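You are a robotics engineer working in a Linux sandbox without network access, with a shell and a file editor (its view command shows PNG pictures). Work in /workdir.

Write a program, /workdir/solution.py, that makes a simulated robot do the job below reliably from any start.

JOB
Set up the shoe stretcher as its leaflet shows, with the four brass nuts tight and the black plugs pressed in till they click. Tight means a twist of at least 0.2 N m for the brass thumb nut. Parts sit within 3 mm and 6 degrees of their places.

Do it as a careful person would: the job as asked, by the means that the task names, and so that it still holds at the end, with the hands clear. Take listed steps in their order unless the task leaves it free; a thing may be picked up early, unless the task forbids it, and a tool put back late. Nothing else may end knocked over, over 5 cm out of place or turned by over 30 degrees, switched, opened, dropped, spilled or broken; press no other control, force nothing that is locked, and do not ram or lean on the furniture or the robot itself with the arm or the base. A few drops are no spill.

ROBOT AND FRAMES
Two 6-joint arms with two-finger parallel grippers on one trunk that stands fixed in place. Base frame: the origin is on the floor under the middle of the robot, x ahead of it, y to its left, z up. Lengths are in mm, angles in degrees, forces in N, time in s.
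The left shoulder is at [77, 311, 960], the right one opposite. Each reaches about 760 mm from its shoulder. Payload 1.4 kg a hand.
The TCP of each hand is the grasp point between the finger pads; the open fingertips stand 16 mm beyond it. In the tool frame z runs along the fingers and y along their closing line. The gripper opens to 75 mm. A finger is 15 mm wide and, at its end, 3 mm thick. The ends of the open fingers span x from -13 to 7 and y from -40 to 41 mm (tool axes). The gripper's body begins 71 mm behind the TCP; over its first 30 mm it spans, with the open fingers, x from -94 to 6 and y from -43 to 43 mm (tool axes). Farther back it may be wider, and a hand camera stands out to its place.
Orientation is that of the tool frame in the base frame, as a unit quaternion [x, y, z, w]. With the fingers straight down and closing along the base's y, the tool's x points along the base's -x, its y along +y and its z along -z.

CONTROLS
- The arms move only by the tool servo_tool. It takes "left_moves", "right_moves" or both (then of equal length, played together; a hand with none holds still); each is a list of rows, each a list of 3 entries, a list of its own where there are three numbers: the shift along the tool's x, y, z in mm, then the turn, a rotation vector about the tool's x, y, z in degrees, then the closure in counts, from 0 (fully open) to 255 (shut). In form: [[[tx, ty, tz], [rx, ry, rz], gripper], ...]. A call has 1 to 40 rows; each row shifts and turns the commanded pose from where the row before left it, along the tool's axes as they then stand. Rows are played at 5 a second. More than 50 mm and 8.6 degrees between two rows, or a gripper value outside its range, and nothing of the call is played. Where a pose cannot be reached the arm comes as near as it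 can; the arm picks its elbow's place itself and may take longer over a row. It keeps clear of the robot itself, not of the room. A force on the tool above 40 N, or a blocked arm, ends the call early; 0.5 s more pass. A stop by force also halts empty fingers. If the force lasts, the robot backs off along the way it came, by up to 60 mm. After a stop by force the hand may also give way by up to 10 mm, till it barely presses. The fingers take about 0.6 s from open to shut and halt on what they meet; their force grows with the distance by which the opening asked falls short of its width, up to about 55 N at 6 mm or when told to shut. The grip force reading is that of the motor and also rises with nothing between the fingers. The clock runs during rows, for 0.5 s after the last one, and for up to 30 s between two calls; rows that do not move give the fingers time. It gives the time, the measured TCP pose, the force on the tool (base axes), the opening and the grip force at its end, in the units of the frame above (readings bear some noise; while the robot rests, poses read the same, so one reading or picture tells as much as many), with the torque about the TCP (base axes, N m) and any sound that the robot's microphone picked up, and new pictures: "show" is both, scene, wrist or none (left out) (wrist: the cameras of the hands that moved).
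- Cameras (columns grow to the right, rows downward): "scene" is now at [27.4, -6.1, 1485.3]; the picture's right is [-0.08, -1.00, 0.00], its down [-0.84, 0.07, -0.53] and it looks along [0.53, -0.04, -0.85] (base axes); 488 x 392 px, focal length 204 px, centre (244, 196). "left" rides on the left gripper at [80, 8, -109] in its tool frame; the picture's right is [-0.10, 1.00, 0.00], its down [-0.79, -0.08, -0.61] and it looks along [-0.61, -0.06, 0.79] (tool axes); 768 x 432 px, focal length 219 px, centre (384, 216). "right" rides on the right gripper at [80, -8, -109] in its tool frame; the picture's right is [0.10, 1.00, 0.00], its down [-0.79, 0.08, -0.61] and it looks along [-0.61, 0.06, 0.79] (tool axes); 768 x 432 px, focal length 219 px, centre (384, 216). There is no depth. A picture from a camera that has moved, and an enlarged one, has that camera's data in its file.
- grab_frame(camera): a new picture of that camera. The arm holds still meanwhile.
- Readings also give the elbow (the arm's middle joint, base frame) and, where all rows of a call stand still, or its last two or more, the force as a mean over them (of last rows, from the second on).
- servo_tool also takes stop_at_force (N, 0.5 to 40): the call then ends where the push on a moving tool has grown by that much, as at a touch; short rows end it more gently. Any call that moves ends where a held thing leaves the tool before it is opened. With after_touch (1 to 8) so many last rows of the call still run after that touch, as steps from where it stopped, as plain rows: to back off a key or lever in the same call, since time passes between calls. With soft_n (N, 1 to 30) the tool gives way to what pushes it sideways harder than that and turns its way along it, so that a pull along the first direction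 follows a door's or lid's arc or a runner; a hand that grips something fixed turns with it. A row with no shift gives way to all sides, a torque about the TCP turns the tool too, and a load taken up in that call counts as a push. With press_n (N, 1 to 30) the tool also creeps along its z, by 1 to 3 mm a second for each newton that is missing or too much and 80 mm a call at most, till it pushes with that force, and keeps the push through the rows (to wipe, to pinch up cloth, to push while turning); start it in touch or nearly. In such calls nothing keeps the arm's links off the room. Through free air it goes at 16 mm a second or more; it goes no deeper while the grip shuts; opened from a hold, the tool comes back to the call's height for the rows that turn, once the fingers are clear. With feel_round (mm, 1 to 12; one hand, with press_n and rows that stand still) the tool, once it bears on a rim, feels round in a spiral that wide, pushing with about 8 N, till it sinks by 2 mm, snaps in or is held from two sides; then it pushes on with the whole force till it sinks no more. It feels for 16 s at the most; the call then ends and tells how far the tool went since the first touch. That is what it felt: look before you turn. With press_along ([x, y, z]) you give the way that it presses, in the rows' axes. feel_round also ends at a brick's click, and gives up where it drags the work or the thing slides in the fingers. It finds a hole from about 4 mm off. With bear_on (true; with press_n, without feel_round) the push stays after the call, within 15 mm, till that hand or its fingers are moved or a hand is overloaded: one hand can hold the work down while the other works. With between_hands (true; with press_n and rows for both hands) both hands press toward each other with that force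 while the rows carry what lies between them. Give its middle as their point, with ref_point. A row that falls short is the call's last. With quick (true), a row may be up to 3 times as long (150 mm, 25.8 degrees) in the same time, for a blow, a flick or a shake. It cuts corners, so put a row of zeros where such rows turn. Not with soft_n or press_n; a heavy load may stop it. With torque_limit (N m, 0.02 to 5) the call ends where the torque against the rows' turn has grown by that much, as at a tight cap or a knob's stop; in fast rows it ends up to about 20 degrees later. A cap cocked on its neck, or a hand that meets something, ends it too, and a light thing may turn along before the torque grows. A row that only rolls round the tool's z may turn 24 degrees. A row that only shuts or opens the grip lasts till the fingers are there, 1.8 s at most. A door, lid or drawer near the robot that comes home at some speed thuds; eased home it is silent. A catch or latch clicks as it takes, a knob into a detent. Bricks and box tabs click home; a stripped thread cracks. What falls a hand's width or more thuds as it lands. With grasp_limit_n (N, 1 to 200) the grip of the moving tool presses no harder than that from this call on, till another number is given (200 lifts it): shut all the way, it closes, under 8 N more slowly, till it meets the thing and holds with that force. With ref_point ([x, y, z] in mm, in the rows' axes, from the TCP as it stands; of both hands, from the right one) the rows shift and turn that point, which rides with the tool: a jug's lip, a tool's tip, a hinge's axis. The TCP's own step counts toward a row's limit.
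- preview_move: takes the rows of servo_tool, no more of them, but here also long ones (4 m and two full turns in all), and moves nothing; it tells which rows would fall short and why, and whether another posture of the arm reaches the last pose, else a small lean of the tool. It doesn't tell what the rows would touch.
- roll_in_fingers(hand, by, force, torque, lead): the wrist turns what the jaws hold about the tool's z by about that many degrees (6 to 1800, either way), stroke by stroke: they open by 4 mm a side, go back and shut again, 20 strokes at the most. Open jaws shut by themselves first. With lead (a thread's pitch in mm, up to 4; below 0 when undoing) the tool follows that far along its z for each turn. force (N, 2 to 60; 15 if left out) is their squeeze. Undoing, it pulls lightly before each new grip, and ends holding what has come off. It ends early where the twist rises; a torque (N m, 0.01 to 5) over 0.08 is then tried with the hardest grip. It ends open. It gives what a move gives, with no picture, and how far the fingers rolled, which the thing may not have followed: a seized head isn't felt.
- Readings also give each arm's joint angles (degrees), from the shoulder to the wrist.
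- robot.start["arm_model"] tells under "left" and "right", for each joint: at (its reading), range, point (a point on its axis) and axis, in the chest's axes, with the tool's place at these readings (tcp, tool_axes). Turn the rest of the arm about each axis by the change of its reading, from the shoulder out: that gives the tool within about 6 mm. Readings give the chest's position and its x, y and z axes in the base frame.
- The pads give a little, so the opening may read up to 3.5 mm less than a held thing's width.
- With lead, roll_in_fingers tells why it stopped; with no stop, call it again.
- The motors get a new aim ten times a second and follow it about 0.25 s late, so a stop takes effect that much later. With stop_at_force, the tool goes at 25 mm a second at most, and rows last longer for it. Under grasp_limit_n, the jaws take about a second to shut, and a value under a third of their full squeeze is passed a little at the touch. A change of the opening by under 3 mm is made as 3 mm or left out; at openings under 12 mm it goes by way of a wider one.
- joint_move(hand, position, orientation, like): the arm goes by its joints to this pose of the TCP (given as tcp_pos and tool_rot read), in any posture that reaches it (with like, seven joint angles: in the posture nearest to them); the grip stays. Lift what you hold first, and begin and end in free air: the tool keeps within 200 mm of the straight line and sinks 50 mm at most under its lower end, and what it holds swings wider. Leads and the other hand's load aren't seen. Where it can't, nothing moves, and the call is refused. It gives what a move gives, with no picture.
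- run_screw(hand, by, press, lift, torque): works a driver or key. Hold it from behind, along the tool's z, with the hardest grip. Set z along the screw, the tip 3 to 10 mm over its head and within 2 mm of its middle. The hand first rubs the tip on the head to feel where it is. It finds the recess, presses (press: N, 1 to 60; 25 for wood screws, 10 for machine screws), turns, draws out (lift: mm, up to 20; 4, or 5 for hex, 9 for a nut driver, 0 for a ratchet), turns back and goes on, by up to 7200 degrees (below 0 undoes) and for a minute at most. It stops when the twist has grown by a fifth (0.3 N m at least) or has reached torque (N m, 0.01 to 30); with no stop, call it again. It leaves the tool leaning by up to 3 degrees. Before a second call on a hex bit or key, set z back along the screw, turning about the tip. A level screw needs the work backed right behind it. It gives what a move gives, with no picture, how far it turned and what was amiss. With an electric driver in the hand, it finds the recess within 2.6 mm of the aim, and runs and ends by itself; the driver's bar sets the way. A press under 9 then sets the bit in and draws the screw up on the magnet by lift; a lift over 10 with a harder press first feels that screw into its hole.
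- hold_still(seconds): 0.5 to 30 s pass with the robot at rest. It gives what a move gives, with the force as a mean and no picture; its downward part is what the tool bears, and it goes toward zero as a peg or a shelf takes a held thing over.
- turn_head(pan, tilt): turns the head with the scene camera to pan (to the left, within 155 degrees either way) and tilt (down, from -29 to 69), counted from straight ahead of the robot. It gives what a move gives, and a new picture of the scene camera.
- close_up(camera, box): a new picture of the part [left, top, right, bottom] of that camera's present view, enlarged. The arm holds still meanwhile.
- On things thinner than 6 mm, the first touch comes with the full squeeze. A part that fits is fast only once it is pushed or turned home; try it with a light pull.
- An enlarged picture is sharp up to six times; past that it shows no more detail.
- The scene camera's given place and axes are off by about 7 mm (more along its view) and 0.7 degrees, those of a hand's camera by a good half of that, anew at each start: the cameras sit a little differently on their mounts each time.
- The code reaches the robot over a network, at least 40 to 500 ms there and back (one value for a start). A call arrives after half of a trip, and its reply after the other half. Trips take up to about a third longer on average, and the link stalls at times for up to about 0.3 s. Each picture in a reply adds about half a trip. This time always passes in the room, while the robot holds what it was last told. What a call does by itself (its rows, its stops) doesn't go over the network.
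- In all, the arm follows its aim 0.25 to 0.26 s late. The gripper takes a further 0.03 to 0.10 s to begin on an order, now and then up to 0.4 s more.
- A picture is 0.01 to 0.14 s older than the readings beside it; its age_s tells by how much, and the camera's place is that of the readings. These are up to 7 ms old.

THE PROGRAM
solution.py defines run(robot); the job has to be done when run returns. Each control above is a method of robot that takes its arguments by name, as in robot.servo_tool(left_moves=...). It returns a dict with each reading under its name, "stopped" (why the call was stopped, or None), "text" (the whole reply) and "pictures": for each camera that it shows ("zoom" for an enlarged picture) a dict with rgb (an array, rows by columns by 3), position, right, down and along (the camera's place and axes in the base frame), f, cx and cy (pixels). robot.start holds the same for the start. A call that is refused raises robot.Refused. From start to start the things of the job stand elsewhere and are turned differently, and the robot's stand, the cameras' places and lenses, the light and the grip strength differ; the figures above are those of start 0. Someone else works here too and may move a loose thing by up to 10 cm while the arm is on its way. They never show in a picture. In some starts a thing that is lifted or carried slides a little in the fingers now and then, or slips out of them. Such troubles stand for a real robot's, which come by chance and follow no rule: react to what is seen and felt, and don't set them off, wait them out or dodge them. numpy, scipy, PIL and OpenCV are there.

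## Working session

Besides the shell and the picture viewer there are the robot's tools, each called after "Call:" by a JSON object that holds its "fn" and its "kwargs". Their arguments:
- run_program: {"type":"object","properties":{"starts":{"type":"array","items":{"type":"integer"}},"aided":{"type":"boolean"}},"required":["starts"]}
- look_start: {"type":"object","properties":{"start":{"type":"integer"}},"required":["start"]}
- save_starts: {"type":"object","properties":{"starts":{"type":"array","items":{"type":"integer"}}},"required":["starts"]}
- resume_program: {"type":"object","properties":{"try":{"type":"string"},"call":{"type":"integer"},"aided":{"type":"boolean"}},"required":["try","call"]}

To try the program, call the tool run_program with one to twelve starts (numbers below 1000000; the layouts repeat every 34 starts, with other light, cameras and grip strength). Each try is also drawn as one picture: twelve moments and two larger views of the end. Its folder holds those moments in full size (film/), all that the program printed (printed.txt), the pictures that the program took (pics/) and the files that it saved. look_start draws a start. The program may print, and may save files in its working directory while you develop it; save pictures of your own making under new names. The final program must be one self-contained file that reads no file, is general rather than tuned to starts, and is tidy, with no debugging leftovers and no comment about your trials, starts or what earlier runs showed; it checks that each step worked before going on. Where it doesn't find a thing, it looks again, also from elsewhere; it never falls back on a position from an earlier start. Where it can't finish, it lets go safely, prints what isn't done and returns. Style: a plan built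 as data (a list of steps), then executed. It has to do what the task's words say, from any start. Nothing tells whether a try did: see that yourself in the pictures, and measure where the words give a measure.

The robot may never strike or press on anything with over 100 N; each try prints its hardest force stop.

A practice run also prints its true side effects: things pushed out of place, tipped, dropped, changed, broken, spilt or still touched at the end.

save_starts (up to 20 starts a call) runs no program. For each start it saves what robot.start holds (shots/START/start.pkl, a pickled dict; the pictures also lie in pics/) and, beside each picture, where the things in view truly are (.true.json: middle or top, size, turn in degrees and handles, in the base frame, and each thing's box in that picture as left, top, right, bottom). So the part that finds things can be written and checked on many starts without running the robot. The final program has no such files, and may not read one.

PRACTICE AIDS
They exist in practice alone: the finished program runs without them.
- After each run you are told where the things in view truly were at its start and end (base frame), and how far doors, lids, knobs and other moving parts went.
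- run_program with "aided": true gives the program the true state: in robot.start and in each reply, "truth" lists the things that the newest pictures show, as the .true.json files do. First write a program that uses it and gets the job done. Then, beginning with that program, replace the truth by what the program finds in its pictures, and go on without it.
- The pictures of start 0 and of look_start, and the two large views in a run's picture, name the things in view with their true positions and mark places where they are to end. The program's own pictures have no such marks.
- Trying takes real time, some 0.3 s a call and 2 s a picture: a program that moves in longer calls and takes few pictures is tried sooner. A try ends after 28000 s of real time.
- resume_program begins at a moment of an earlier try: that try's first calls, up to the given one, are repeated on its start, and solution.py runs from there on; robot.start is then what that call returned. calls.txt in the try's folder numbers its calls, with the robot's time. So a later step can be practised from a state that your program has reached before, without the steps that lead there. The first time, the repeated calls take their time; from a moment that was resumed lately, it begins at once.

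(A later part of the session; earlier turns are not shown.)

```bash
cd /workdir; cat src/g_plans.py
```

```text
# ---------------------------------------------------------------- planning grasps and ways

ROOM_COST = np.array([np.inf, 14, 6, 3, 1.6, 1, .5, .25, .1, 0])
OPENINGS = ((15, .2), (11, .5), (8, 1), (5.5, 2.5))
REGRASP, HOVER = 2.5, 40.
BITE = (-2, 0, 9)
TILTS = np.arange(-30, 56, 5)
# Where along a part its sides are gripped, and how far above its underside the fingertips end.
GRIPS = {"heel riser": ((14, 4, 28), (2.5,)), "heel block": ((14, 4, 28), (12, 19)), "instep block": ((10, 2), (3,)),
         "wedge": ((-8, 8), (9, 15)), "inner toe": ((62, 50, 74), (8, 13)), "outer toe": ((45, 56, 34), (8, 13))}


def square_holds(kind):
    """Firm holds on a resting part: x, y, the fingers' heading, their tilts, the tips' height, and a cost."""
    if kind == "nut":
        return [(x, 0, 0, TILTS, low, .4 * (x != 0) + .6 * (low > 4)) for x in (0, -4, 3) for low in (3.5, 6.5)]
    if kind == "plug":
        return [(-6, 0, 180, (-35, -33), 2.2, 0), (-1, 0, 0, (48, 52, 55), 2.2, .5)]
    xs, lows = GRIPS[kind.replace("left ", "").replace("right ", "")]
    solid = SHAPES[kind].solids[0]
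    rim, found = solid.samples[(solid.samples[:, 2] < .1) & (np.abs(solid.along[:, 0]) > .7)], []
    for rank, x in enumerate(xs):
        near = rim[np.abs(rim[:, 0] - x) < 7]
        slope, y = np.mean([np.polyfit(side[:, 0] - x, side[:, 1], 1) for side in (near[near[:, 1] > 0], near[near[:, 1] < 0])], 0)
        found += [(x, y, np.degrees(slope) + back, TILTS, low, .3 * rank + .4 * (low > lows[0]))
                  for back in (0, 180) for low in lows]
    if kind == "wedge":
        found += [(9.5, 0, yaw, TILTS, low, .4 * (low > lows[0]) - .5) for yaw in (90, 270) for low in lows]
    middle = SHAPES[kind].centre
    return [(x - middle[0], y - middle[1], *rest) for x, y, *rest in found]


def rough_holds(kind):
    """Holds that only serve to move a part to a better place: as above, and a sideways lean."""
    lowest = {"plug": 2.5, "nut": 3.5}.get(kind) or square_holds(kind)[0][4]
    ends = (0, -5) if kind == "plug" else (0, -5, 5) if kind == "nut" else (0, -7, 7, -14, 14)
    variants = [*product(ends, (0,), (0, 3.5)), *product((0,), (12, -12) if kind == "plug" else (12, -12, 24, -24), (0,))]
    yaws = {"nut": [0], "plug": range(0, 360, 15), "wedge": range(0, 360, 15), "instep block": range(0, 360, 15)}.get(
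        kind, [back + skew for back in (0, 180) for skew in (-24, -12, 0, 12, 24)])
    for yaw, (ahead, aside, higher) in product(yaws, variants):
        skew = min(abs(wrap(2 * yaw)) / 2, 12 + abs(wrap(4 * yaw)) / 4)
        cost = .3 + min(skew / 6, 3) + abs(aside) / 4 + abs(ahead) / 5 + higher / 3.5
        yield (*(ahead * turn("z", yaw)[:2, 0]), yaw, (-28, -15, -5, 10, 25, 40, 50, 55), lowest + higher, cost, aside)


class Grasps:
    """The poses of the tool in a part's frame that grip it; a firm one is square enough to fit the part with."""

    def __init__(self, kind):
        points, rows = at(RESTING[kind], SURFACES[kind]), []
        holds = [(*hold, 0, True) for hold in square_holds(kind)] + [(*hold, False) for hold in rough_holds(kind)]
        for x, y, yaw, tilts, low, cost, aside, firm in holds:
            place = shift(x, y) @ turn("z", yaw)
            local = at(inv(place), points)
            across = local[np.abs(local[:, 0]) < 35, 1]
            width = np.ptp(across) + 10 * np.radians(abs(aside)) * (kind != "plug")
            for hand in turn("x", aside) @ hand_pose(0, np.array(tilts)):
                lowest = at(hand, box((-5, 6.5), (-width / 2 - 8, width / 2 + 8), (16,)))[:, 2].min()
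                bite = at(hand, BITE)
                pose = place @ shift(-bite[0], (across.min() + across.max()) / 2 - bite[1], low - lowest) @ hand
                if at(pose, (0, 0, 16))[2] < points[:, 2].max() - 5:
                    rows.append((inv(RESTING[kind]) @ pose, width, cost, firm))
        self.pose, self.width, self.cost, self.firm = (np.array(column) for column in zip(*rows))


SURFACES = {kind: np.vstack([np.vstack([solid.points, solid.samples[::3], solid.centre]) for solid in shape.solids])
            for kind, shape in SHAPES.items()}
GRASPS = {kind: Grasps(kind) for kind in SHAPES}


def catches(kind, seat):
    """The heights above its seat at which a part can catch on a pin or on the edge of a hole."""
    if kind == "plug":
        return [9.1]
    if "toe" in kind:
        return [PIN_TOP, PIN_TOP - 6]
    return [top - seat[2, 3] for top in (POST_TOP, 46, DOWEL_TOP)[:1 if kind == "nut" else 3]]


def spins(kind, seated):
    """The turns about its own axis that leave a part as it is, as far as a grasp goes."""
    return turn("z", np.arange(0, 360, 15. if seated else 10.) if kind == "nut" or kind == "plug" and seated else np.zeros(1))


def assess(arm, relief, tools, width, rise=HOVER):
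    """What it costs to come straight down to each tool pose, and how wide the fingers should be there."""
    cost, gap = np.full(tools.shape[:-2], np.inf), np.zeros(tools.shape[:-2])
    q = arm.calibration.joints(tools)
    ok = within(q) & (tools[..., 2, 2] < -.2)
    above = q.copy()
    above[ok] = arm.calibration.joints(shift(z=rise) @ tools[ok])
    ok &= within(above)
    width = np.broadcast_to(width, ok.shape)
    for k in np.array_split(np.argwhere(ok), ok.sum() // 1000 + 1):
        k = tuple(k.T)
        frames = arm.calibration.frames(q[k])
        body = ROOM_COST[relief.room(body_points(arm, frames), 3, 1)]
        reach = np.linalg.norm(finger_points(0.)[:, ::2], axis=1)
        gaps = np.minimum([width[k] + more for more, _ in OPENINGS], 75)
        fingers = [ROOM_COST[relief.room(at(frames[6], finger_points(wide)), 1 + reach / 50, ramp(reach, 40, 200))]
                   + extra + 3 * ramp(wide - width[k], more, 0) + np.where(wide < width[k] + 2, np.inf, 0)
                   for wide, (more, extra) in zip(gaps, OPENINGS)]
        limits = np.minimum(np.minimum(q[k], above[k]) - LOWEST, HIGHEST - np.maximum(q[k], above[k]))
        cramped = 2 * ramp(limits[:, 2:], 14, 3).max(1) + 3 * ramp(np.minimum(q[k], above[k])[:, 2], 50, 32)
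        steep = (np.degrees(np.arccos(np.clip(-frames[6][:, 2, 2], -1, 1))) / 55) ** 2 + .3 * frames[6][:, 2, 0].clip(0)
        gap[k] = np.take_along_axis(gaps, np.argmin(fingers, 0)[None], 0)[0]
        cost[k] = np.maximum(body + np.min(fingers, 0), ROOM_COST[slab_room(arm, q[k], gap[k])]) + cramped + steep
    return cost, gap


def best_spin(arm, relief, kind, poses, grasps, widths, seated=False):
    """For each pose of a part and each grasp: the cost, the tool's pose and the opening."""
    tools = poses[:, None, None] @ spins(kind, seated)[:, None] @ grasps
    if seated:
        cost, gap = assess(arm, relief, shift(z=4 * (kind == "plug")) @ tools, widths, max(HOVER, catches(kind, poses[0])[0] + 25))
    else:
        cost, gap = assess(arm, relief, tools, widths)
    i, j = np.indices((len(poses), len(grasps)))
    k = cost.argmin(1)
    return cost[i, k, j], tools[i, k, j], gap[i, k, j]


def grip_costs(room, relief, part):
    """What it costs to take a part where it lies, by arm and grasp."""
    grasps = GRASPS[part.kind]
    return np.array([best_spin(arm, relief, part.kind, part.pose[None], inv(part.tip) @ grasps.pose, grasps.width)[0][0]
                     for arm in room.arms]) + grasps.cost


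class Route:
    """The cheapest way of a part to its seat: which hand takes it how, and where it may be set down on the way."""

    def __init__(self, room, relief, part, seat):
        kind, grasps = part.kind, GRASPS[part.kind]
        holds = inv(part.tip) @ grasps.pose

        def costs(poses, wanted, holds=grasps.pose, seated=False):
            """By arm, pose and grasp."""
            table = np.full((len(room.arms), len(poses), len(grasps.cost)), np.inf)
            for arm, row, k in zip(room.arms, table, np.broadcast_to(wanted, table.shape[::2])):
                if k.any():
                    row[:, k] = best_spin(arm, relief, kind, poses, holds[k], grasps.width[k], seated)[0]
            return table

        def cheapest(table, count):
            return np.isfinite(table) & (table <= np.sort(table, None)[count])

        def laying():
            return (costs(shift(z=3) @ self.stops, cheapest(take, 30), holds) + self.rest[:, None]).min(1, initial=np.inf)

        take = grip_costs(room, relief, part)
        fit = costs(seat[None], grasps.firm, seated=True)[:, 0] + grasps.cost
        total = take + (fit if lean(part.tip) < 1 else np.inf)
        self.stops, self.rest = np.zeros((0, 4, 4)), np.zeros(0)
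        if total.min() > 3 + REGRASP:
            stops = room.stops(relief, kind)
            rest = (costs(stops, cheapest(fit, 7)) + fit[:, None]).min((0, 2)) + REGRASP
            best = np.argsort(rest)[:40]
            self.stops, self.rest = stops[best], rest[best]
            total = np.minimum(total, take + laying())
            for stride, enough in ((len(stops) // 45 * 2 + 1, 6 + 2 * REGRASP), (1, 25)):
                if total.min() > enough and np.isfinite(take).any():
                    k = np.r_[best[:15], np.arange(len(stops))[::stride]]
                    self.stops, self.rest = stops[k], rest[k]
                    legs = costs(self.stops, grasps.cost < .4)
                    for _ in range(2):
                        onward = (legs + self.rest[:, None]).min(1, keepdims=True, initial=np.inf)
                        self.rest = np.minimum(self.rest, (legs + onward).min((0, 2)) + REGRASP)
                    total = np.minimum(total, take + laying())
        a, g = np.unravel_index(total.argmin(), total.shape)
        self.cost, self.arm, self.grasp, self.width = total[a, g], room.arms[a], holds[g], grasps.width[g]
        self.firm = grasps.firm[g] and lean(part.tip) < 1
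        _, self.tool, self.gap = (x[0, 0] for x in best_spin(self.arm, relief, kind, part.pose[None], holds[g, None], self.width))


def tips_on(point, tilts):
    """Tool poses that set the lowest edge of the shut fingertips on a point."""
    hands = hand_pose(np.arange(0, 360, 15.)[:, None], np.array(tilts, float)).reshape(-1, 4, 4)
    tips = at(hands, [(2, 0, 16)])[:, 0]
    tips[:, 2] = at(hands, [(-2.8, 0, 16), (5, 0, 16)])[..., 2].min(1)
    return shift(*(point - tips).T) @ hands


class Drag:
    """The cheapest way to slide a part to where it can be gripped: with the fingertips in a hole, or a finger laid over it."""

    COST, SHUT = 9., -3.
    WAYS = (turn("z", np.arange(0, 360, 15.))[:, None, :3, 0] * np.array([25, 45, 70, 100, 140, 190])[:, None]).reshape(-1, 3)

    def __init__(self, room, relief, part):
        self.cost, self.gap = np.inf, 0.
        (tools, pulls), ways, grasps = self.contacts(part), self.free_ways(room, relief, part), GRASPS[part.kind]
        k = grasps.cost < (4 if part.kind == "plug" else .5)
        ends = shift(*ways.T) @ part.pose @ inv(part.tip)
        onward = np.min([(best_spin(arm, relief, part.kind, ends, grasps.pose[k], grasps.width[k])[0] + grasps.cost[k]).min(1)
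                         for arm in room.arms], 0) + np.linalg.norm(ways, axis=1) / 40 + self.COST
        for arm in room.arms:
            first = assess(arm, relief, tools, self.SHUT, 25)[0]
            for rest, way in sorted(zip(onward, ways), key=lambda pair: pair[0]):
                askew = np.linalg.norm(pulls, axis=1) - pulls @ unit(way)
                askew = np.where(askew < .2, 10 * askew, np.inf)
                easy = np.argsort(first + askew)[:12]
                if rest + (first + askew).min() < self.cost:
                    path = shift(*np.linspace(0 * way, way, 9).T)[:, None] @ tools[easy]
                    cost = rest + askew[easy] + assess(arm, relief, path, self.SHUT, 25)[0].max(0)
                    if cost.min() < self.cost:
                        self.cost, self.arm, self.tool, self.way = cost.min(), arm, tools[easy[cost.argmin()]], way

    @staticmethod
    def contacts(part):
        """Tool poses that touch the part, and the way in which each can pull it (zero for any)."""
        points, tools, pulls = at(part.pose, SURFACES[part.kind]), [], []
        for side in (1, -1):
            hands = hand_pose(np.arange(0, 360, 7.5)[:, None], np.arange(34, 68, 4.)).reshape(-1, 4, 4) @ turn("z", 90 * side)
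            faces = at(hands, [(0, -.98 * side, .19)])[:, 0]
            depth = faces @ points.T
            touching = ramp(depth - depth.min(1, keepdims=True), 2.5, 0)
            touched = touching @ points / touching.sum(1, keepdims=True)
            touched += faces * (depth.min(1) - (touched * faces).sum(1))[:, None]
            tools.append(shift(*touched.T) @ hands @ shift(4, 5.3 * side, -4))
            pulls.append(unit(faces * (1, 1, 0)))
        for x, y, _ in part.shape.holes[:0 if part.kind == "wedge" else None]:
            tools.append(tips_on(at(part.pose, (x, y, part.shape.top(x) - 2)), (-22, -15, 15, 22)))
            pulls.append(np.zeros((len(tools[-1]), 3)))
        return np.vstack(tools), np.vstack(pulls)

    def free_ways(self, room, relief, part):
        points = at(part.pose, SURFACES[part.kind]) + np.linspace(0, 1, 12)[:, None, None, None] * self.WAYS[:, None]
        overlaps = (relief.heights.ravel()[relief.cells(points)] > 10 * TABLE + 20).sum(-1)
        safe = room.inside(part.middle() + self.WAYS) >= min(room.inside(part.middle()), 40)
        return self.WAYS[(overlaps <= overlaps[0]).all(0) & (overlaps[-1] == 0) & safe]


def hand_room(arm, relief, q, gap, held):
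    """The margins that the hand, and the points that it holds, keep on their way at these joint angles."""
    frames = arm.calibration.frames(q)
    points = np.concatenate([body_points(arm, frames), at(frames[6], np.vstack([finger_points(gap), held]))], -2)
    return np.where(within(q, 1), np.minimum(relief.room(points, 3, 1), slab_room(arm, q, gap)), -1)


def plan_way(arm, relief, end, gap, held):
    """Joint angles from where the arm stands to end: straight up, over whatever is between, and straight down."""
    def climb(q):
        tool = arm.calibration.frames(q)[6]
        path = arm.calibration.joints(shift(z=np.arange(0, 170, 10.)) @ tool)
        path += q - path[0] if within(path[0], -5) else 0
        path[0] = q
        room = np.minimum(hand_room(arm, relief, np.nan_to_num(path), gap, held), len(Relief.MARGINS))
        room[1:][np.cumsum(~within(path[1:], 1)) > 0] = -2
        return path[:room.argmax() + 1], max(room.max(), 0)

    (up, first), (down, last) = climb(arm.q), climb(end)
    drawn_in = [np.r_[q[0], PARKED[1:4], q[4:]] for q in (up[-1], down[-1])]
    lifts = np.arange(0, 60, 2.)[:, None] * (0, -1, 0, 0, 0, 0)
    for spare in (0, 2, 4, 9):
        for corners in ([up[-1], down[-1]], [up[-1], *drawn_in, down[-1]]):
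            path = np.vstack([up[-1:], *(arm.swing_path(a, b, 15) for a, b in zip(corners, corners[1:]))])
            way = np.arange(len(path))
            wanted = np.minimum(np.minimum(first + way // 2, last + way[::-1] // 2), len(Relief.MARGINS)) - spare
            clear = np.array([hand_room(arm, relief, q + lifts, gap, held) for q in path]) >= wanted[:, None]
            lift = np.where(clear.any(1), clear.argmax(1), np.inf)
            lift = (lift[:, None] - np.maximum(np.abs(way[:, None] - way) - 1, 0)).max(0)
            if np.isfinite(lift).all() and clear[way, lift.astype(int)].all():
                over = path + lifts[lift.astype(int)]
                return np.vstack([up[1:][::-2][::-1], arm.swing_path(up[-1], over[0]), over[1:][::-2][::-1],
                                  arm.swing_path(over[-1], down[-1]), down[:-1][::2][::-1]])
    raise Trouble("no way for the hand was found")
```

```bash
cd /workdir; cat src/h_job.py
```

```text
# ---------------------------------------------------------------- looking

NOTHING = np.zeros((0, 3))
# Places of the hand over the plate (x, outward, z, inward heading, tilt) from which it is calibrated.
CALIBRATION_VIEWS = ((-120, 90, 170, 20, 15), (-40, 100, 130, 45, 25), (-60, 60, 130, 100, 15), (0, 160, 110, 80, 35),
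                     (0, 90, 120, 0, 35), (-90, 40, 110, -40, 20), (-130, 70, 110, 0, -10), (-60, 120, 110, 0, 45))


def note(*words):
    pass


def widths_for(doubt):
    deviation = np.sqrt(doubt[:3, :3].trace() + 4 * doubt[3:, 3:].trace())
    return [width for width in (40, 28, 20, 14, 9, 6, 3) if width < 2.5 * deviation + 3] + [1.5, 1]


class Eyes:
    """Keeps the knowledge of the room and the arms' calibration up to date."""

    def __init__(self, robot):
        self.link = Link(robot)
        self.arms = list(self.link.arms.values())
        for arm in self.arms:
            arm.white = white_of(robot.start["pictures"][arm.name]["rgb"])
        self.room = self.head = None

    def travel(self, arm, q, held=NOTHING, without=None, rest=2):
        """Takes the arm to joint angles q round everything known, with the other arm out of the way."""
        for other in self.arms:
            if other is not arm:
                self.park(other)
        if not within(q, 0):
            raise Trouble("the place is out of reach")
        if np.abs(q - arm.q).max() > 25:
            arm.bias, arm.misses = np.zeros(3), 0
        for _ in range(3):
            stopped = arm.send(arm.lead(plan_way(arm, self.room.relief(without), q, max(arm.gap, 1.), held)), rest=rest)
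            if stopped:
                raise Trouble(stopped)
            miss = untwist(inv(links(arm.sign, q)[6]) @ arm.measured)
            if np.linalg.norm(miss[:3]) < 12 and np.linalg.norm(miss[3:]) < 2.5:
                return
            note("travel missed", miss)
            arm.relax()
        raise Trouble("the arm did not get to its place")

    def park(self, arm):
        if np.abs(arm.q - PARKED).max() > 6:
            way = plan_way(arm, self.room.relief(), PARKED, max(arm.gap, 1.), NOTHING) if self.room else arm.swing_path(arm.q, PARKED)
            arm.send(arm.lead(way))

    def overview(self):
        for arm in self.arms:
            self.park(arm)
        self.link.call("turn_head", pan=2, tilt=60)
        return View(self.link.overview(box((175, 830), (-520, 580), (740,))))

    def survey(self):
        view = self.overview()
        plate = find_plate(view)
        if plate is None:
            raise Trouble("the base plate was not found")
        self.head, plate = inv(plate), view.given @ plate
        robot = inv(shift(*plate[:2, 3], 757) @ turn("z", heading(plate)))
        for arm in self.arms:
            arm.calibration.base = robot
        self.room = Room(find_slab(view, self.head, robot), self.arms)
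        self.take_in(find_parts(view, self.head, SHAPES, *SEARCHED))
        self.room.table, self.room.clutter = survey_table(view, self.head, [(PLATE, np.eye(4))] + self.room.things())

    def missing(self):
        return [kind for kind in SHAPES if sum(part.kind == kind for part in self.room.parts) < STOCK[kind]]

    def take_in(self, found, least=SURE):
        """Adds newly found parts as far as the kit has them, doubting places where a part was looked for in vain."""
        def merit(part):
            return part.merit - .25 * sum(np.linalg.norm(place - part.middle()) < 8 for place in self.room.denied)

        for part in sorted(found, key=merit, reverse=True):
            new = (np.abs(part.middle()[:2]) > (150, 125)).any() and not any(map(part.overlaps, self.room.parts))
            if new and merit(part) > least and part.kind in self.missing():
                self.room.parts.append(part)

    def cover(self, arm, without=None):
        """What may stand in the way of the hand camera's view."""
        world = inv(arm.camera())
        return [(hand_shape(arm.gap + 1), inv(arm.calibration.camera())), (SLAB, world @ self.room.robot @ shift(3)),
                *((part.shape, world @ part.pose) for part in self.room.parts if part is not without)]

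    def see_plate(self, arm, view):
        calibration, guess = arm.calibration, inv(arm.camera())
        doubt = carried(calibration.camera_doubt(arm.q, arm.play), guess)
        fit = track(view, PLATE, guess, doubt, self.cover(arm), widths_for(doubt))
        note("plate", fit.share, fit.holes, fit.length, untwist(inv(arm.tool()) @ inv(calibration.camera() @ fit.pose)))
        if fit.share > .5 and fit.length > 150:
            calibration.learn(arm.q, arm.play, fit)
            return True
        return False

    def calibrate(self, side):
        arm = self.link.arms[side]
        calibration, good = arm.calibration, 0
        arm.set_grip(75)
        for x, y, z, yaw, tilt in CALIBRATION_VIEWS:
            poses = shift(x - np.arange(0, 200, 20.), -arm.sign * y, z) @ hand_pose(arm.sign * yaw, tilt)
            q = calibration.joints(poses)
            q = q[within(q, 8)]
            q = q[hand_room(arm, self.room.relief(), q, 75., NOTHING) == len(Relief.MARGINS)]
            if len(q):
                self.travel(arm, q[0], rest=4)
                view = arm.look()
                good += self.see_plate(arm, view)
                tool = inv(calibration.camera())
                doubt = carried(calibration.doubt[18:24, 18:24], tool) + spread(.3, .3, .3, .1, .1, .1)
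                fit = track(view, fingers_shape(arm.gap), tool, doubt, [(Shape([Solid(PALM)]), tool)], (8, 5, 3, 1.5, 1))
                if fit.share > .5:
                    calibration.learn_fingers(fit)
        if good < 4:
            raise Trouble(f"the {arm.name} hand's camera could not be calibrated")

    def close_look(self, arm, part, margin):
        return arm.look(at(part.pose, part.shape.centre) + box((-1, 1), (-1, 1), (-.6, .6)) * (.75 * part.shape.radius + margin))

    def see_loose(self, arm, part):
        """Refines a loose part's pose; tells whether the part is there."""
        view, camera, cover = self.close_look(arm, part, 16), arm.camera(), self.cover(arm, part)
        flat, fit = settle(view, camera, part.kind, part.pose @ inv(part.tip), cover, (12, 8, 5, 3, 1.5, 1, 1), part.tip)
        choices = [(fit.share + .15 * (fit.holes > .8), flat, part.tip, fit.length)]
        if part.kind == "plug" and .1 < fit.share < .9:
            x, y, _ = spot("plug", flat)
            for tip, yaw in product(map(tipped, (0, 30, 68, 90)), range(0, 360, 30)):
                flat, fit = settle(view, camera, "plug", resting("plug", x, y, yaw), cover, (7, 4, 2.5, 1.5, 1), tip)
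                choices.append((fit.share - lean(tip) / 2000, flat, tip, fit.length))
        share, flat, tip, length = max(choices, key=lambda choice: choice[0])
        note("loose", part.kind, share, length / part.shape.radius, float(lean(tip)), np.subtract(spot(part.kind, flat), spot(part.kind, part.pose @ inv(part.tip))))
        seen = share > .6 and length > 2 * part.shape.radius
        if seen:
            part.pose, part.tip = flat @ tip, tip
        return seen

    def see_held(self, arm, part, grasp):
        """The tool's pose in the frame of the part that it holds, or None."""
        part.pose = arm.tool() @ inv(grasp)
        view, mount = self.close_look(arm, part, 10), arm.calibration.camera()
        for deviations in ((1.5, .7, 1.5, 1.5, 2.5, 2), (6, 1, 6, 3, 12, 6)):
            doubt = carried(spread(*deviations), inv(grasp))
            fit = track(view, part.shape, inv(grasp @ mount), doubt, self.cover(arm, part)[:1], widths_for(doubt / 9))
            note("held", part.kind, fit.share, fit.holes, untwist(inv(grasp) @ inv(mount @ fit.pose)))
            if fit.share > .65:
                return inv(mount @ fit.pose)
        return None

    def see_fitted(self, arm, part):
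        """How far a part sits above where it was put; looks from elsewhere before it gives the part up."""
        doubt = spread(.5, .5, 3, 1, 1, .01) if part.kind in ("plug", "nut") else spread(1.2, 1.2, 3, 2, 2, 2)
        for again in (False, True):
            arm = again and self.look_over(part.middle()) or arm
            view = self.close_look(arm, part, 16)
            for height in (1.5, 9, 17, 27, 35, 47):
                fit = track(view, part.shape, inv(arm.camera()) @ shift(z=height) @ part.pose, doubt, self.cover(arm, part),
                            (6, 4, 2.5, 1.5, 1))
                off = untwist(inv(part.pose) @ arm.camera() @ fit.pose)
                note("fitted", part.kind, fit.share, fit.holes, fit.length, off)
                if fit.share > (.45 if height < 2 else .65) and np.linalg.norm(off[:2]) < 5:
                    return off[2] - 1.5
        self.room.lose(part)
        raise Trouble(f"the {part.kind} is not on its seat")

    def look_over(self, point):
        """Brings a hand's camera high over a point; gives the arm, or None if none gets there."""
        hands = hand_pose(np.arange(0, 360, 30.)[:, None], np.arange(-25, 36, 10.)).reshape(-1, 4, 4)
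        relief, choices = self.room.relief(), []
        for arm in self.arms:
            tools = shift(*(point - at(hands @ arm.calibration.mount, [(0, -90, 220)])[:, 0]).T) @ hands
            eyes = (tools @ arm.calibration.mount)[:, :3, 3]
            robot = inv(self.room.robot)
            hidden = [SLAB.solids[0].hides(eye, at(robot, [point]), 20.)[0] for eye in at(robot, eyes)]
            cost = assess(arm, relief, tools, 58., 0)[0] + 8 * (1 - unit(eyes - point)[:, 2]) + 5. * np.array(hidden)
            choices.append((cost.min() + (np.abs(arm.q - PARKED).max() < 6) / 2, arm, tools[cost.argmin()]))
        cost, arm, tool = min(choices, key=lambda choice: choice[0])
        if not np.isfinite(cost):
            return None
        self.travel(arm, arm.calibration.joints(tool), rest=3)
        return arm

    def scan_front(self, kinds):
        """Looks for missing parts with the hands' cameras along the robot's front, where the head's does not see."""
        found = []
        for y in (0, -180, 180, -360, 360):
            point = at(self.room.robot, (200, y, 0)) * (1, 1, 0) + (0, 0, TABLE)
            arm = set(kinds) & set(self.missing()) and self.look_over(point)
            if arm:
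                view = arm.look(point + box((-75, 75), (-125, 125), (0,)))
                found += find_parts(view, arm.camera(), self.missing(), point[:2] - (60, 110), point[:2] + (60, 110), self.cover(arm)[:2])
                self.take_in(found)
        return found

    def search(self, kind):
        """Looks everywhere for a missing part; doubtful finds count only when there is no other."""
        found = find_parts(self.overview(), self.head, self.missing(), *SEARCHED)
        self.take_in(found)
        self.room.lost = []
        found += self.scan_front([kind])
        self.take_in([part for part in found if part.kind == kind], SURE if self.room.loose(kind) else .85)
        if not self.room.loose(kind):
            raise Trouble(f"no {kind} was found")
```

```bash
cd /workdir; cat src/i_hands.py
```

```text
# ---------------------------------------------------------------- handling

DOWN = np.array([0, 0, -1.])
# Readings of the twist on a nut (N m), which include up to 0.2 of the joints' friction: the aim, and the least.
FIRM, TIGHT = .58, .46


class Hold:
    """A part in a hand; grasp is the tool's pose in the part's frame."""

    def __init__(self, arm, part, grasp):
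        self.arm, self.part, self.grasp, self.width = arm, part, grasp, arm.gap + 1
        self.taken = resting(part.kind, 0, 0, 0) @ grasp

    def pose(self):
        return self.arm.tool() @ inv(self.grasp)

    def laying_grasp(self):
        """The grasp to lay the part down with: the hand leans as when it took it, if the part will then settle flat."""
        pose = self.taken @ inv(self.grasp)
        if lean(pose @ inv(RESTING[self.part.kind])) > (10 if self.part.kind == "plug" else 25):
            return self.grasp
        sunk = max(TABLE - at(pose, self.part.shape.points)[:, 2].min(), 0)
        return inv(resting(self.part.kind, *spot(self.part.kind, pose))) @ shift(z=sunk) @ self.taken


class Hands(Eyes):
    """Picks parts up, sets them down and fits them."""

    hold = None

    def move(self, arm, tool, step=8., rest=2):
        stopped = arm.line(shift(*-arm.bias) @ tool, step, rest=rest)
        if stopped:
            raise Trouble(stopped)

    def sink(self, arm, tool, height, tolerance):
        """Comes straight down to a pose from this height, again until the miss (along, across the fingers, up) is small."""
        across = turn("z", heading(tool @ turn("z", 90)) - 90)[:3, :3]
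        for tries in range(8):
            if tries or arm.tool()[2, 3] < tool[2, 3] + height - 6:
                self.move(arm, shift(z=height) @ tool, 12, 1)
            self.move(arm, tool, 6, 3)
            miss = arm.tool()[:3, 3] - tool[:3, 3]
            note("sink", miss @ across, arm.bias)
            if 0 < miss[2] < 3.5 and arm.force[2] > 10:
                miss[2] = 0
            arm.correct(miss)
            if (np.abs(miss @ across) < np.multiply(tolerance, 1 + tries / 10)).all():
                return
        raise Trouble("the hand did not get to its place")

    def best_tool(self, arm, part, pose, grasp, width, seated=False):
        return [x[0, 0] for x in best_spin(arm, self.room.relief(part), part.kind, pose[None], grasp[None], width, seated)]

    def choose(self, kind, seat):
        """The loose part of this kind that is easiest to bring to the seat."""
        if self.room.lost or not self.room.loose(kind):
            self.search(kind)
        parts = self.room.loose(kind)
        if len(parts) == 1:
            return parts[0]
        return min(parts, key=lambda part: Route(self.room, self.room.relief(part), part, seat).cost
                   + np.linalg.norm(part.middle() - seat[:3, 3]) / 200)

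    def approach(self, part, seat):
        """Brings a hand over the part and looks at it there; gives the route that it is to take, or a drag."""
        looked = None
        for _ in range(5):
            relief = self.room.relief(part)
            move = Route(self.room, relief, part, seat)
            if move.cost > Drag.COST + 4 + 4 * (part.kind == "plug"):
                move = min(move, Drag(self.room, relief, part), key=lambda move: move.cost)
            if not np.isfinite(move.cost):
                raise Trouble(f"no way to grip the {part.kind} was found")
            arm = move.arm
            note("route", part.kind, arm.name, move.cost, getattr(move, "way", None), getattr(move, "firm", None))
            if looked is arm:
                return move
            arm.set_grip(max(move.gap, 25))
            heights = np.arange(HOVER + 90 * ramp(-move.tool[2, 0], .3, .82), 19, -10)
            back = unit((arm.shoulder() - part.middle()) * (1, 1, 0)) * 30 * ramp(arm.calibration.joints(move.tool)[2], 65, 35)
            q = arm.calibration.joints(shift(*back[:2], heights) @ move.tool)
            self.travel(arm, q[(hand_room(arm, self.room.relief(), q, arm.gap, NOTHING) > 0).argmax()], rest=3)
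            looked = arm
            if not self.see_loose(arm, part) and not self.see_loose(self.look_over(part.middle()) or arm, part):
                self.room.lose(part)
                raise Trouble(f"the {part.kind} is not where it was")
        raise Trouble(f"no hand settled on the {part.kind}")

    def drag(self, part, drag):
        arm, tool = drag.arm, drag.tool
        arm.set_grip(0, rest=5)
        self.travel(arm, arm.calibration.joints(shift(z=25) @ tool), rest=1)
        self.sink(arm, shift(z=7) @ tool, 18, (1.6, 1.6, 2.5))
        self.move(arm, shift(z=-2) @ tool, 4)
        start = arm.tool()
        note("drag from", start[:3, 3] - tool[:3, 3], arm.force)
        steps = np.linspace(0, 1, int(np.linalg.norm(drag.way) / 4))[:, None]
        path = arm.calibration.joints(shift(*(steps * drag.way).T) @ start)
        points = at(start, (0, 0, 16)) + steps * drag.way
        stopped = arm.send(arm.lead(path) + [arm.yielding(q, point, 3.5 * DOWN + 1.5 * unit(drag.way)) for q, point in zip(path, points)])
        note("dragged", stopped, arm.tool()[:3, 3] - start[:3, 3], arm.force)
        part.pose = shift(*(arm.tool() - start)[:2, 3]) @ part.pose
        self.move(arm, shift(z=30) @ arm.tool(), 6)

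    def pick(self, part, route):
        arm, tool, gap, small = route.arm, route.tool, route.gap, part.kind in ("plug", "nut")
        depth = at(part.pose, part.shape.points)[:, 2].max() - at(tool, (0, 0, 16))[2] + 9
        if abs(arm.gap - gap) > 1.5:
            arm.set_grip(gap)
        self.travel(arm, arm.calibration.joints(shift(z=max(HOVER, depth + 15)) @ tool), rest=1)
        self.sink(arm, shift(z=depth) @ tool, 18, (3, (gap - route.width) / 4, 3))
        self.sink(arm, tool, depth, (1.8, 1.3, 1.5) if small else (4, 3, 2))
        grasp = route.grasp @ twist(untwist(inv(tool) @ arm.tool()) * (1, 0, 1, 0, 1, 0))
        if small:
            arm.set_grip(0, rest=10, grasp_limit_n=6)
            note("touched", arm.gap)
        arm.set_grip(0, rest=6, grasp_limit_n=200)
        note("gripped", arm.gap, route.width)
        if arm.gap < route.width * .6 - 2:
            self.let_go(arm, gap)
            raise Trouble(f"the {part.kind} was missed")
        self.hold, part.tip = Hold(arm, part, grasp), np.eye(4)
        self.move(arm, shift(z=25) @ arm.tool(), rest=3)

    def fetch(self, part, seat):
        """Gets a part into a hand so that it can be fitted; gives the seat as turned for that hand, and the opening there."""
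        for _ in range(8):
            route = self.approach(part, seat)
            if isinstance(route, Drag):
                self.drag(part, route)
                continue
            self.pick(part, route)
            hold = self.hold
            seen = self.see_held(hold.arm, part, hold.grasp)
            if seen is not None:
                hold.grasp = seen
                cost, tool, gap = self.best_tool(hold.arm, part, seat, seen, hold.width, True)
                note("fit cost", cost)
                if route.firm and cost < route.rest.min(initial=np.inf) + 3:
                    return shift(*seat[:3, 3]) @ turn("z", heading(tool @ inv(seen))), gap
            self.set_down(route.stops, route.rest)
        raise Trouble(f"the {part.kind} could not be held the right way")

    def make_room(self, kind, seat, coming):
        """Moves the loose parts of a kind that the coming ones (kind, seat) would shut in."""
        if self.room.lost:
            self.search(kind)
        for part in self.room.loose(kind):
            later = self.room.relief(part, [(SHAPES[other], pose) for other, pose in coming])
            if grip_costs(self.room, later, part).min() > grip_costs(self.room, self.room.relief(part), part).min() + 3:
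                route = self.approach(part, seat)
                if isinstance(route, Drag):
                    self.drag(part, route)
                else:
                    self.pick(part, route)
                    self.set_down(self.room.stops(later, kind))

    def carry(self, pose):
        hold = self.hold
        q = hold.arm.calibration.joints(pose @ hold.grasp)
        self.travel(hold.arm, q, at(inv(hold.grasp), SURFACES[hold.part.kind]), hold.part, rest=3)

    def let_go(self, arm, gap):
        arm.set_grip(gap)
        self.hold = None
        self.move(arm, shift(z=HOVER) @ arm.tool(), 6)

    def set_down(self, stops=(), rest=0.):
        """Lays the held part on the table, at the stop from which the rest of its way is cheapest."""
        arm, part, relief = self.hold.arm, self.hold.part, self.room.relief(self.hold.part)
        if not len(stops):
            stops, rest = self.room.stops(relief, part.kind), 0.
        grasp = self.hold.laying_grasp()
        cost, tools, gaps = (x[:, 0] for x in best_spin(arm, relief, part.kind, shift(z=3) @ stops, grasp[None], self.hold.width))
        k = (cost + rest + np.linalg.norm(tools[:, :2, 3] - arm.tool()[:2, 3], axis=1) / 1000).argmin()
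        note("set down", cost[k], (cost + rest)[k], np.array(spot(part.kind, stops[k])))
        if not np.isfinite(cost[k]):
            raise Trouble(f"there is no place to lay the {part.kind}")
        self.carry(shift(z=HOVER) @ tools[k] @ inv(self.hold.grasp))
        self.move(arm, shift(z=-5) @ tools[k], 5)
        note("laid", untwist(inv(tools[k]) @ arm.tool()), arm.force)
        part.pose = resting(part.kind, *spot(part.kind, arm.tool() @ inv(grasp)))
        self.let_go(arm, gaps[k])

    def push(self, arm, point, forces, rest=3):
        """Exerts these forces in turn at a point of the hand, from where it stands."""
        stopped = arm.send([arm.q + arm.yielding(arm.q, point, force) for force in forces], rest=rest)
        if stopped and "blocked" not in stopped:
            raise Trouble(stopped)

    def shake(self, pose, strength):
        """Bears down on the held part while rocking it sideways and about its upright axis."""
        arm, place = self.hold.arm, self.hold.pose()[:3, 3]
        phase = np.linspace(0, 4 * np.pi, 33)[1:]
        sideways = (3.5 + strength) * np.sin(phase)[:, None] * np.where(phase[:, None] <= 2 * np.pi, (1, 0, 0), (0, 1, 0))
        poses = shift(*place) @ turn("z", (1 + .8 * strength) * np.sin(1.5 * phase)) @ frame(pose[:3, :3], (0, 0, 0))
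        path = arm.calibration.joints(poses @ self.hold.grasp)
        leads = [arm.yielding(q, place, force + (3 + strength) * DOWN) for q, force in zip(path, sideways)]
        stopped = arm.send(arm.lead(path) + leads, rest=1)
        if stopped:
            raise Trouble(stopped)

    def look_again(self):
        """Measures anew where the hand is and how the part lies in it."""
        hold = self.hold
        self.see_plate(hold.arm, hold.arm.look())
        seen = self.see_held(hold.arm, hold.part, hold.grasp)
        if seen is None:
            raise Trouble(f"the {hold.part.kind} is not seen in the hand")
        hold.grasp = seen

    def thread_on(self, seat):
        """Lowers the held part until it has caught its first pin or hole."""
        hold, arm, top, hunt = self.hold, self.hold.arm, catches(self.hold.part.kind, seat)[0], Hunt()
        self.carry(shift(z=top + 20) @ seat)
        for tries in range(30):
            aim = shift(*hunt.aim()) @ seat
            if tries % 5 == 0:
                self.look_again()
                if not np.isfinite(assess(arm, self.room.relief(hold.part), (shift(z=8) @ seat @ hold.grasp)[None], hold.width - 4, top + 8)[0][0]):
                    raise Trouble(f"the {hold.part.kind} has turned in the fingers")
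                self.move(arm, shift(z=top + 16) @ aim @ hold.grasp, 12, 1)
            self.move(arm, shift(z=top - 5.5) @ aim @ hold.grasp, 5)
            miss = hold.pose()[:3, 3] - aim[:3, 3]
            note("peck", miss - (0, 0, top), hunt.aim(), arm.bias, untwist(inv(aim) @ hold.pose())[3:], arm.force)
            if miss[2] < top - 2.6 - ramp(np.linalg.norm(miss[:2]), 1.5, 3.5):
                return
            hunt.missed(miss[:2] + hunt.aim())
            arm.correct(miss * (1, 1, 0))
            self.move(arm, shift(*hunt.aim(), top + 16) @ seat @ hold.grasp, 12, 3 if tries % 5 == 4 else 1)
        raise Trouble(f"the {hold.part.kind} did not catch")

    def work_down(self, seat, pitched):
        """Slides a part that has caught down its pins, shaking it where it sticks; gives the height left, if it is on them."""
        def height():
            return hold.pose()[2, 3] - seat[2, 3]

        hold, stuck = self.hold, 0
        while height() > 2.6 and stuck < 4:
            before = height()
            level = max([level for level in catches(hold.part.kind, seat) if level < before + 2.2] + [3])
            pose = pitched if level > 3 else seat
            if stuck:
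                self.shake(pose, stuck)
            else:
                self.move(hold.arm, shift(z=level - 5.5) @ pose @ hold.grasp, 5)
            note("down", stuck, level, untwist(inv(seat) @ hold.pose()), hold.arm.force)
            if np.linalg.norm((hold.pose() - seat)[:2, 3]) > 5.5:
                return np.inf
            stuck = 0 if height() < level - 2.2 or height() < before - 2.5 and stuck else stuck + 1
        return height()

    def slide_on(self, kind, seat):
        """Fits a part over its pins."""
        part = self.choose(kind, seat)
        seat, gap = self.fetch(part, seat)
        arm, pitched = self.hold.arm, seat @ turn("y", -3.5 * ("toe" in kind))
        for _ in range(4):
            self.thread_on(pitched)
            if self.work_down(seat, pitched) < 4:
                part.pose, part.fitted, grasp = seat, True, self.hold.grasp
                self.let_go(arm, gap)
                height = self.see_fitted(arm, part)
                if height < 4:
                    return
                part.pose, part.fitted = shift(z=height) @ seat, False
                self.travel(arm, arm.calibration.joints(shift(z=HOVER) @ part.pose @ grasp))
                self.sink(arm, part.pose @ grasp, HOVER, (3, 2, 2))
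                arm.set_grip(0, rest=6)
                self.hold = Hold(arm, part, grasp)
            self.move(arm, shift(z=catches(kind, seat)[0] + 20 + (seat - self.hold.pose())[2, 3]) @ arm.tool())
        raise Trouble(f"the {kind} sticks on its pins")

    def touch_pose(self, point, without=None):
        """The arm and the tool's pose that best set the shut fingertips on a point."""
        tools, relief, choices = tips_on(point, range(-15, 50, 5)), self.room.relief(without), []
        for arm in self.arms:
            for cost, tool, q in zip(assess(arm, relief, tools, 0.)[0], tools, arm.calibration.joints(tools)):
                if np.isfinite(cost):
                    choices.append((cost + 3 * np.linalg.norm(arm.yielding(q, point, DOWN)[3:]), arm, tool))
        if not choices:
            raise Trouble("no hand can get there")
        return min(choices, key=lambda choice: choice[0])[1:]

    def plug_in(self, kind, seat):
        """Stands a plug in its hole."""
        part = self.choose(kind, seat)
        seat, gap = self.fetch(part, seat)
        arm = self.hold.arm
        self.link.heard.clear()
        self.thread_on(seat)
        self.move(arm, shift(z=-1) @ seat @ self.hold.grasp, 5)
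        note("in", untwist(inv(seat) @ self.hold.pose()), arm.force)
        part.pose, part.fitted = shift(z=2) @ seat, True
        self.let_go(arm, gap)
        self.see_fitted(arm, part)

    def clicked(self):
        return any("snap" in sound or "click" in sound for sound in self.link.heard)

    def press_home(self, kind, seat):
        """Presses a plug that stands in its hole until it clicks."""
        part = self.room.fitted(kind, seat)
        if self.clicked():
            return
        arm, tool = self.touch_pose(at(part.pose, (0, 0, 13)), part)
        self.travel(arm, arm.calibration.joints(shift(z=30) @ tool), rest=3)
        self.see_plate(arm, arm.look())
        fit = track(self.close_look(arm, part, 10), part.shape, inv(arm.camera()) @ part.pose, spread(1.5, 1.5, .7, 1, 1, .01),
                    self.cover(arm, part)[:1], (4, 2.5, 1.5, 1))
        off = (arm.camera() @ fit.pose)[:3, 3] - part.pose[:3, 3]
        note("standing", fit.share, off)
        tool, top = shift(*off[:2]) @ tool, at(part.pose, (0, 0, 13))
        arm.set_grip(0, rest=5)
        self.sink(arm, shift(z=4) @ tool, 14, (1.8, 1.3, 2.5))
        self.move(arm, shift(z=-2) @ tool, 4)
        for force in (8, 13, 17, 20, 23, 26):
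            self.push(arm, top, np.outer((force - 3, force), DOWN))
            note("push", force, arm.tool()[:3, 3] - tool[:3, 3], arm.force)
            if self.clicked():
                break
        self.push(arm, top, np.outer((.6, .3, 0), max(arm.force[2], 0) * DOWN), 0)
        self.move(arm, shift(z=30) @ tool)
        if not self.clicked():
            raise Trouble("the plug did not click")
        part.pose = shift(z=-2) @ part.pose

    def longest_stroke(self, part, seat):
        """The arm and the tool's poses for the longest clockwise turn of a nut."""
        relief, choices = self.room.relief(part), []
        for arm in self.arms:
            yaws = np.degrees(np.arctan2(*(seat[:3, 3] - arm.shoulder())[1::-1])) + np.arange(120, -121, -7.5)
            for tilt in (0, 8, 14, 20, 26, 32, 38):
                hand = hand_pose(0, tilt)
                grasp = shift(-at(hand, BITE)[0], 0, 5.5 - at(hand, [(-5, 0, 16), (6.5, 0, 16)])[:, 2].min()) @ hand
                tools = seat @ turn("z", yaws) @ grasp
                cost = assess(arm, relief, tools, 27., 30)[0]
                for run, in ndimage.find_objects(ndimage.label(cost < 2)[0]):
                    choices.append((len(cost[run]) - tilt / 4 - cost[run].sum() / 2, arm, tools[run]))
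        _, arm, tools = max(choices, key=lambda choice: choice[0], default=(0, None, ()))
        if len(tools) < 7:
            raise Trouble("no hand can turn the nut")
        return arm, tools

    def turn_along(self, arm, tools, press=0., **options):
        path = arm.calibration.joints(shift(*-arm.bias) @ tools)
        return arm.send(arm.lead(path) + arm.yielding(path, tools[0, :3, 3], press * DOWN), **options)

    def grip_nut(self, arm, force):
        arm.set_grip(0, rest=6, grasp_limit_n=force)
        if not 22 < arm.gap < 29:
            raise Trouble("the nut is not between the fingers")

    def run_down(self, arm, tools):
        """One stroke on a nut, and the way back; tells whether the nut has met resistance."""
        self.grip_nut(arm, 35)
        stopped = self.turn_along(arm, tools[1:], 2., torque_limit=.25)
        resists = arm.torque[2] > .35 or bool(stopped)
        note("stroke", stopped, arm.torque[2], arm.gap)
        arm.set_grip(38, rest=3)
        reached = np.abs(wrap(heading(tools) - heading(arm.tool()))).argmin()
        stopped = self.turn_along(arm, tools[reached::-1])
        if stopped:
            raise Trouble(stopped)
        note("back", arm.tool()[:3, 3] - tools[0, :3, 3], arm.bias)
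        arm.correct(arm.tool()[:3, 3] - tools[0, :3, 3])
        return resists

    def wind_up(self, arm, tools):
        """Turns a nut on in small steps with the hardest grip; gives the highest twist that the motors read."""
        self.grip_nut(arm, 200)
        most = 0
        for tool in [tool @ twist(untwist(inv(tool) @ following) * part)
                     for tool, following in zip(tools[:6], tools[1:]) for part in (.5, 1)]:
            if self.turn_along(arm, tool[None]):
                raise Trouble("the arm stopped while tightening")
            most = max(most, arm.torque[2])
            note("wind", arm.torque[2])
            if most > FIRM:
                break
        arm.set_grip(38, rest=3)
        return most

    def tighten(self, kind, seat):
        """Screws a nut down its post until it is tight."""
        part = self.room.fitted(kind, seat)
        arm, tools = self.longest_stroke(part, seat)
        note("strokes", arm.name, len(tools), lean(tools[0]))
        arm.set_grip(40)
        self.travel(arm, arm.calibration.joints(shift(z=30) @ tools[0]), rest=3)
        self.see_plate(arm, arm.look())
        self.sink(arm, tools[0], 30, (2.5, 2.5, 2))
        for _ in range(int(4000 / (7.5 * len(tools))) + 2):
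            if self.run_down(arm, tools):
                most = self.wind_up(arm, tools)
                if most > TIGHT:
                    break
                self.turn_along(arm, tools[6::-1])
        else:
            raise Trouble("the nut does not get tight")
        self.let_go(arm, 40)
        part.pose = seat
        if self.see_fitted(arm, part) > 4:
            raise Trouble("the nut is tight but not down")


class Hunt:
    """Where a pin or hole may be, given the places where a part has missed it."""

    PLACES = np.stack(np.meshgrid(*[np.arange(-5, 5.1, .5)] * 2, indexing="ij"), -1)

    def __init__(self):
        self.chance = (1 + (self.PLACES ** 2).sum(-1) / 3) ** -2.5

    def missed(self, place):
        self.chance *= 1 - .8 * ramp(np.linalg.norm(self.PLACES - place, axis=-1), 1.8, .6)

    def aim(self):
        return self.PLACES.reshape(-1, 2)[ndimage.gaussian_filter(self.chance, 2).argmax()]
```

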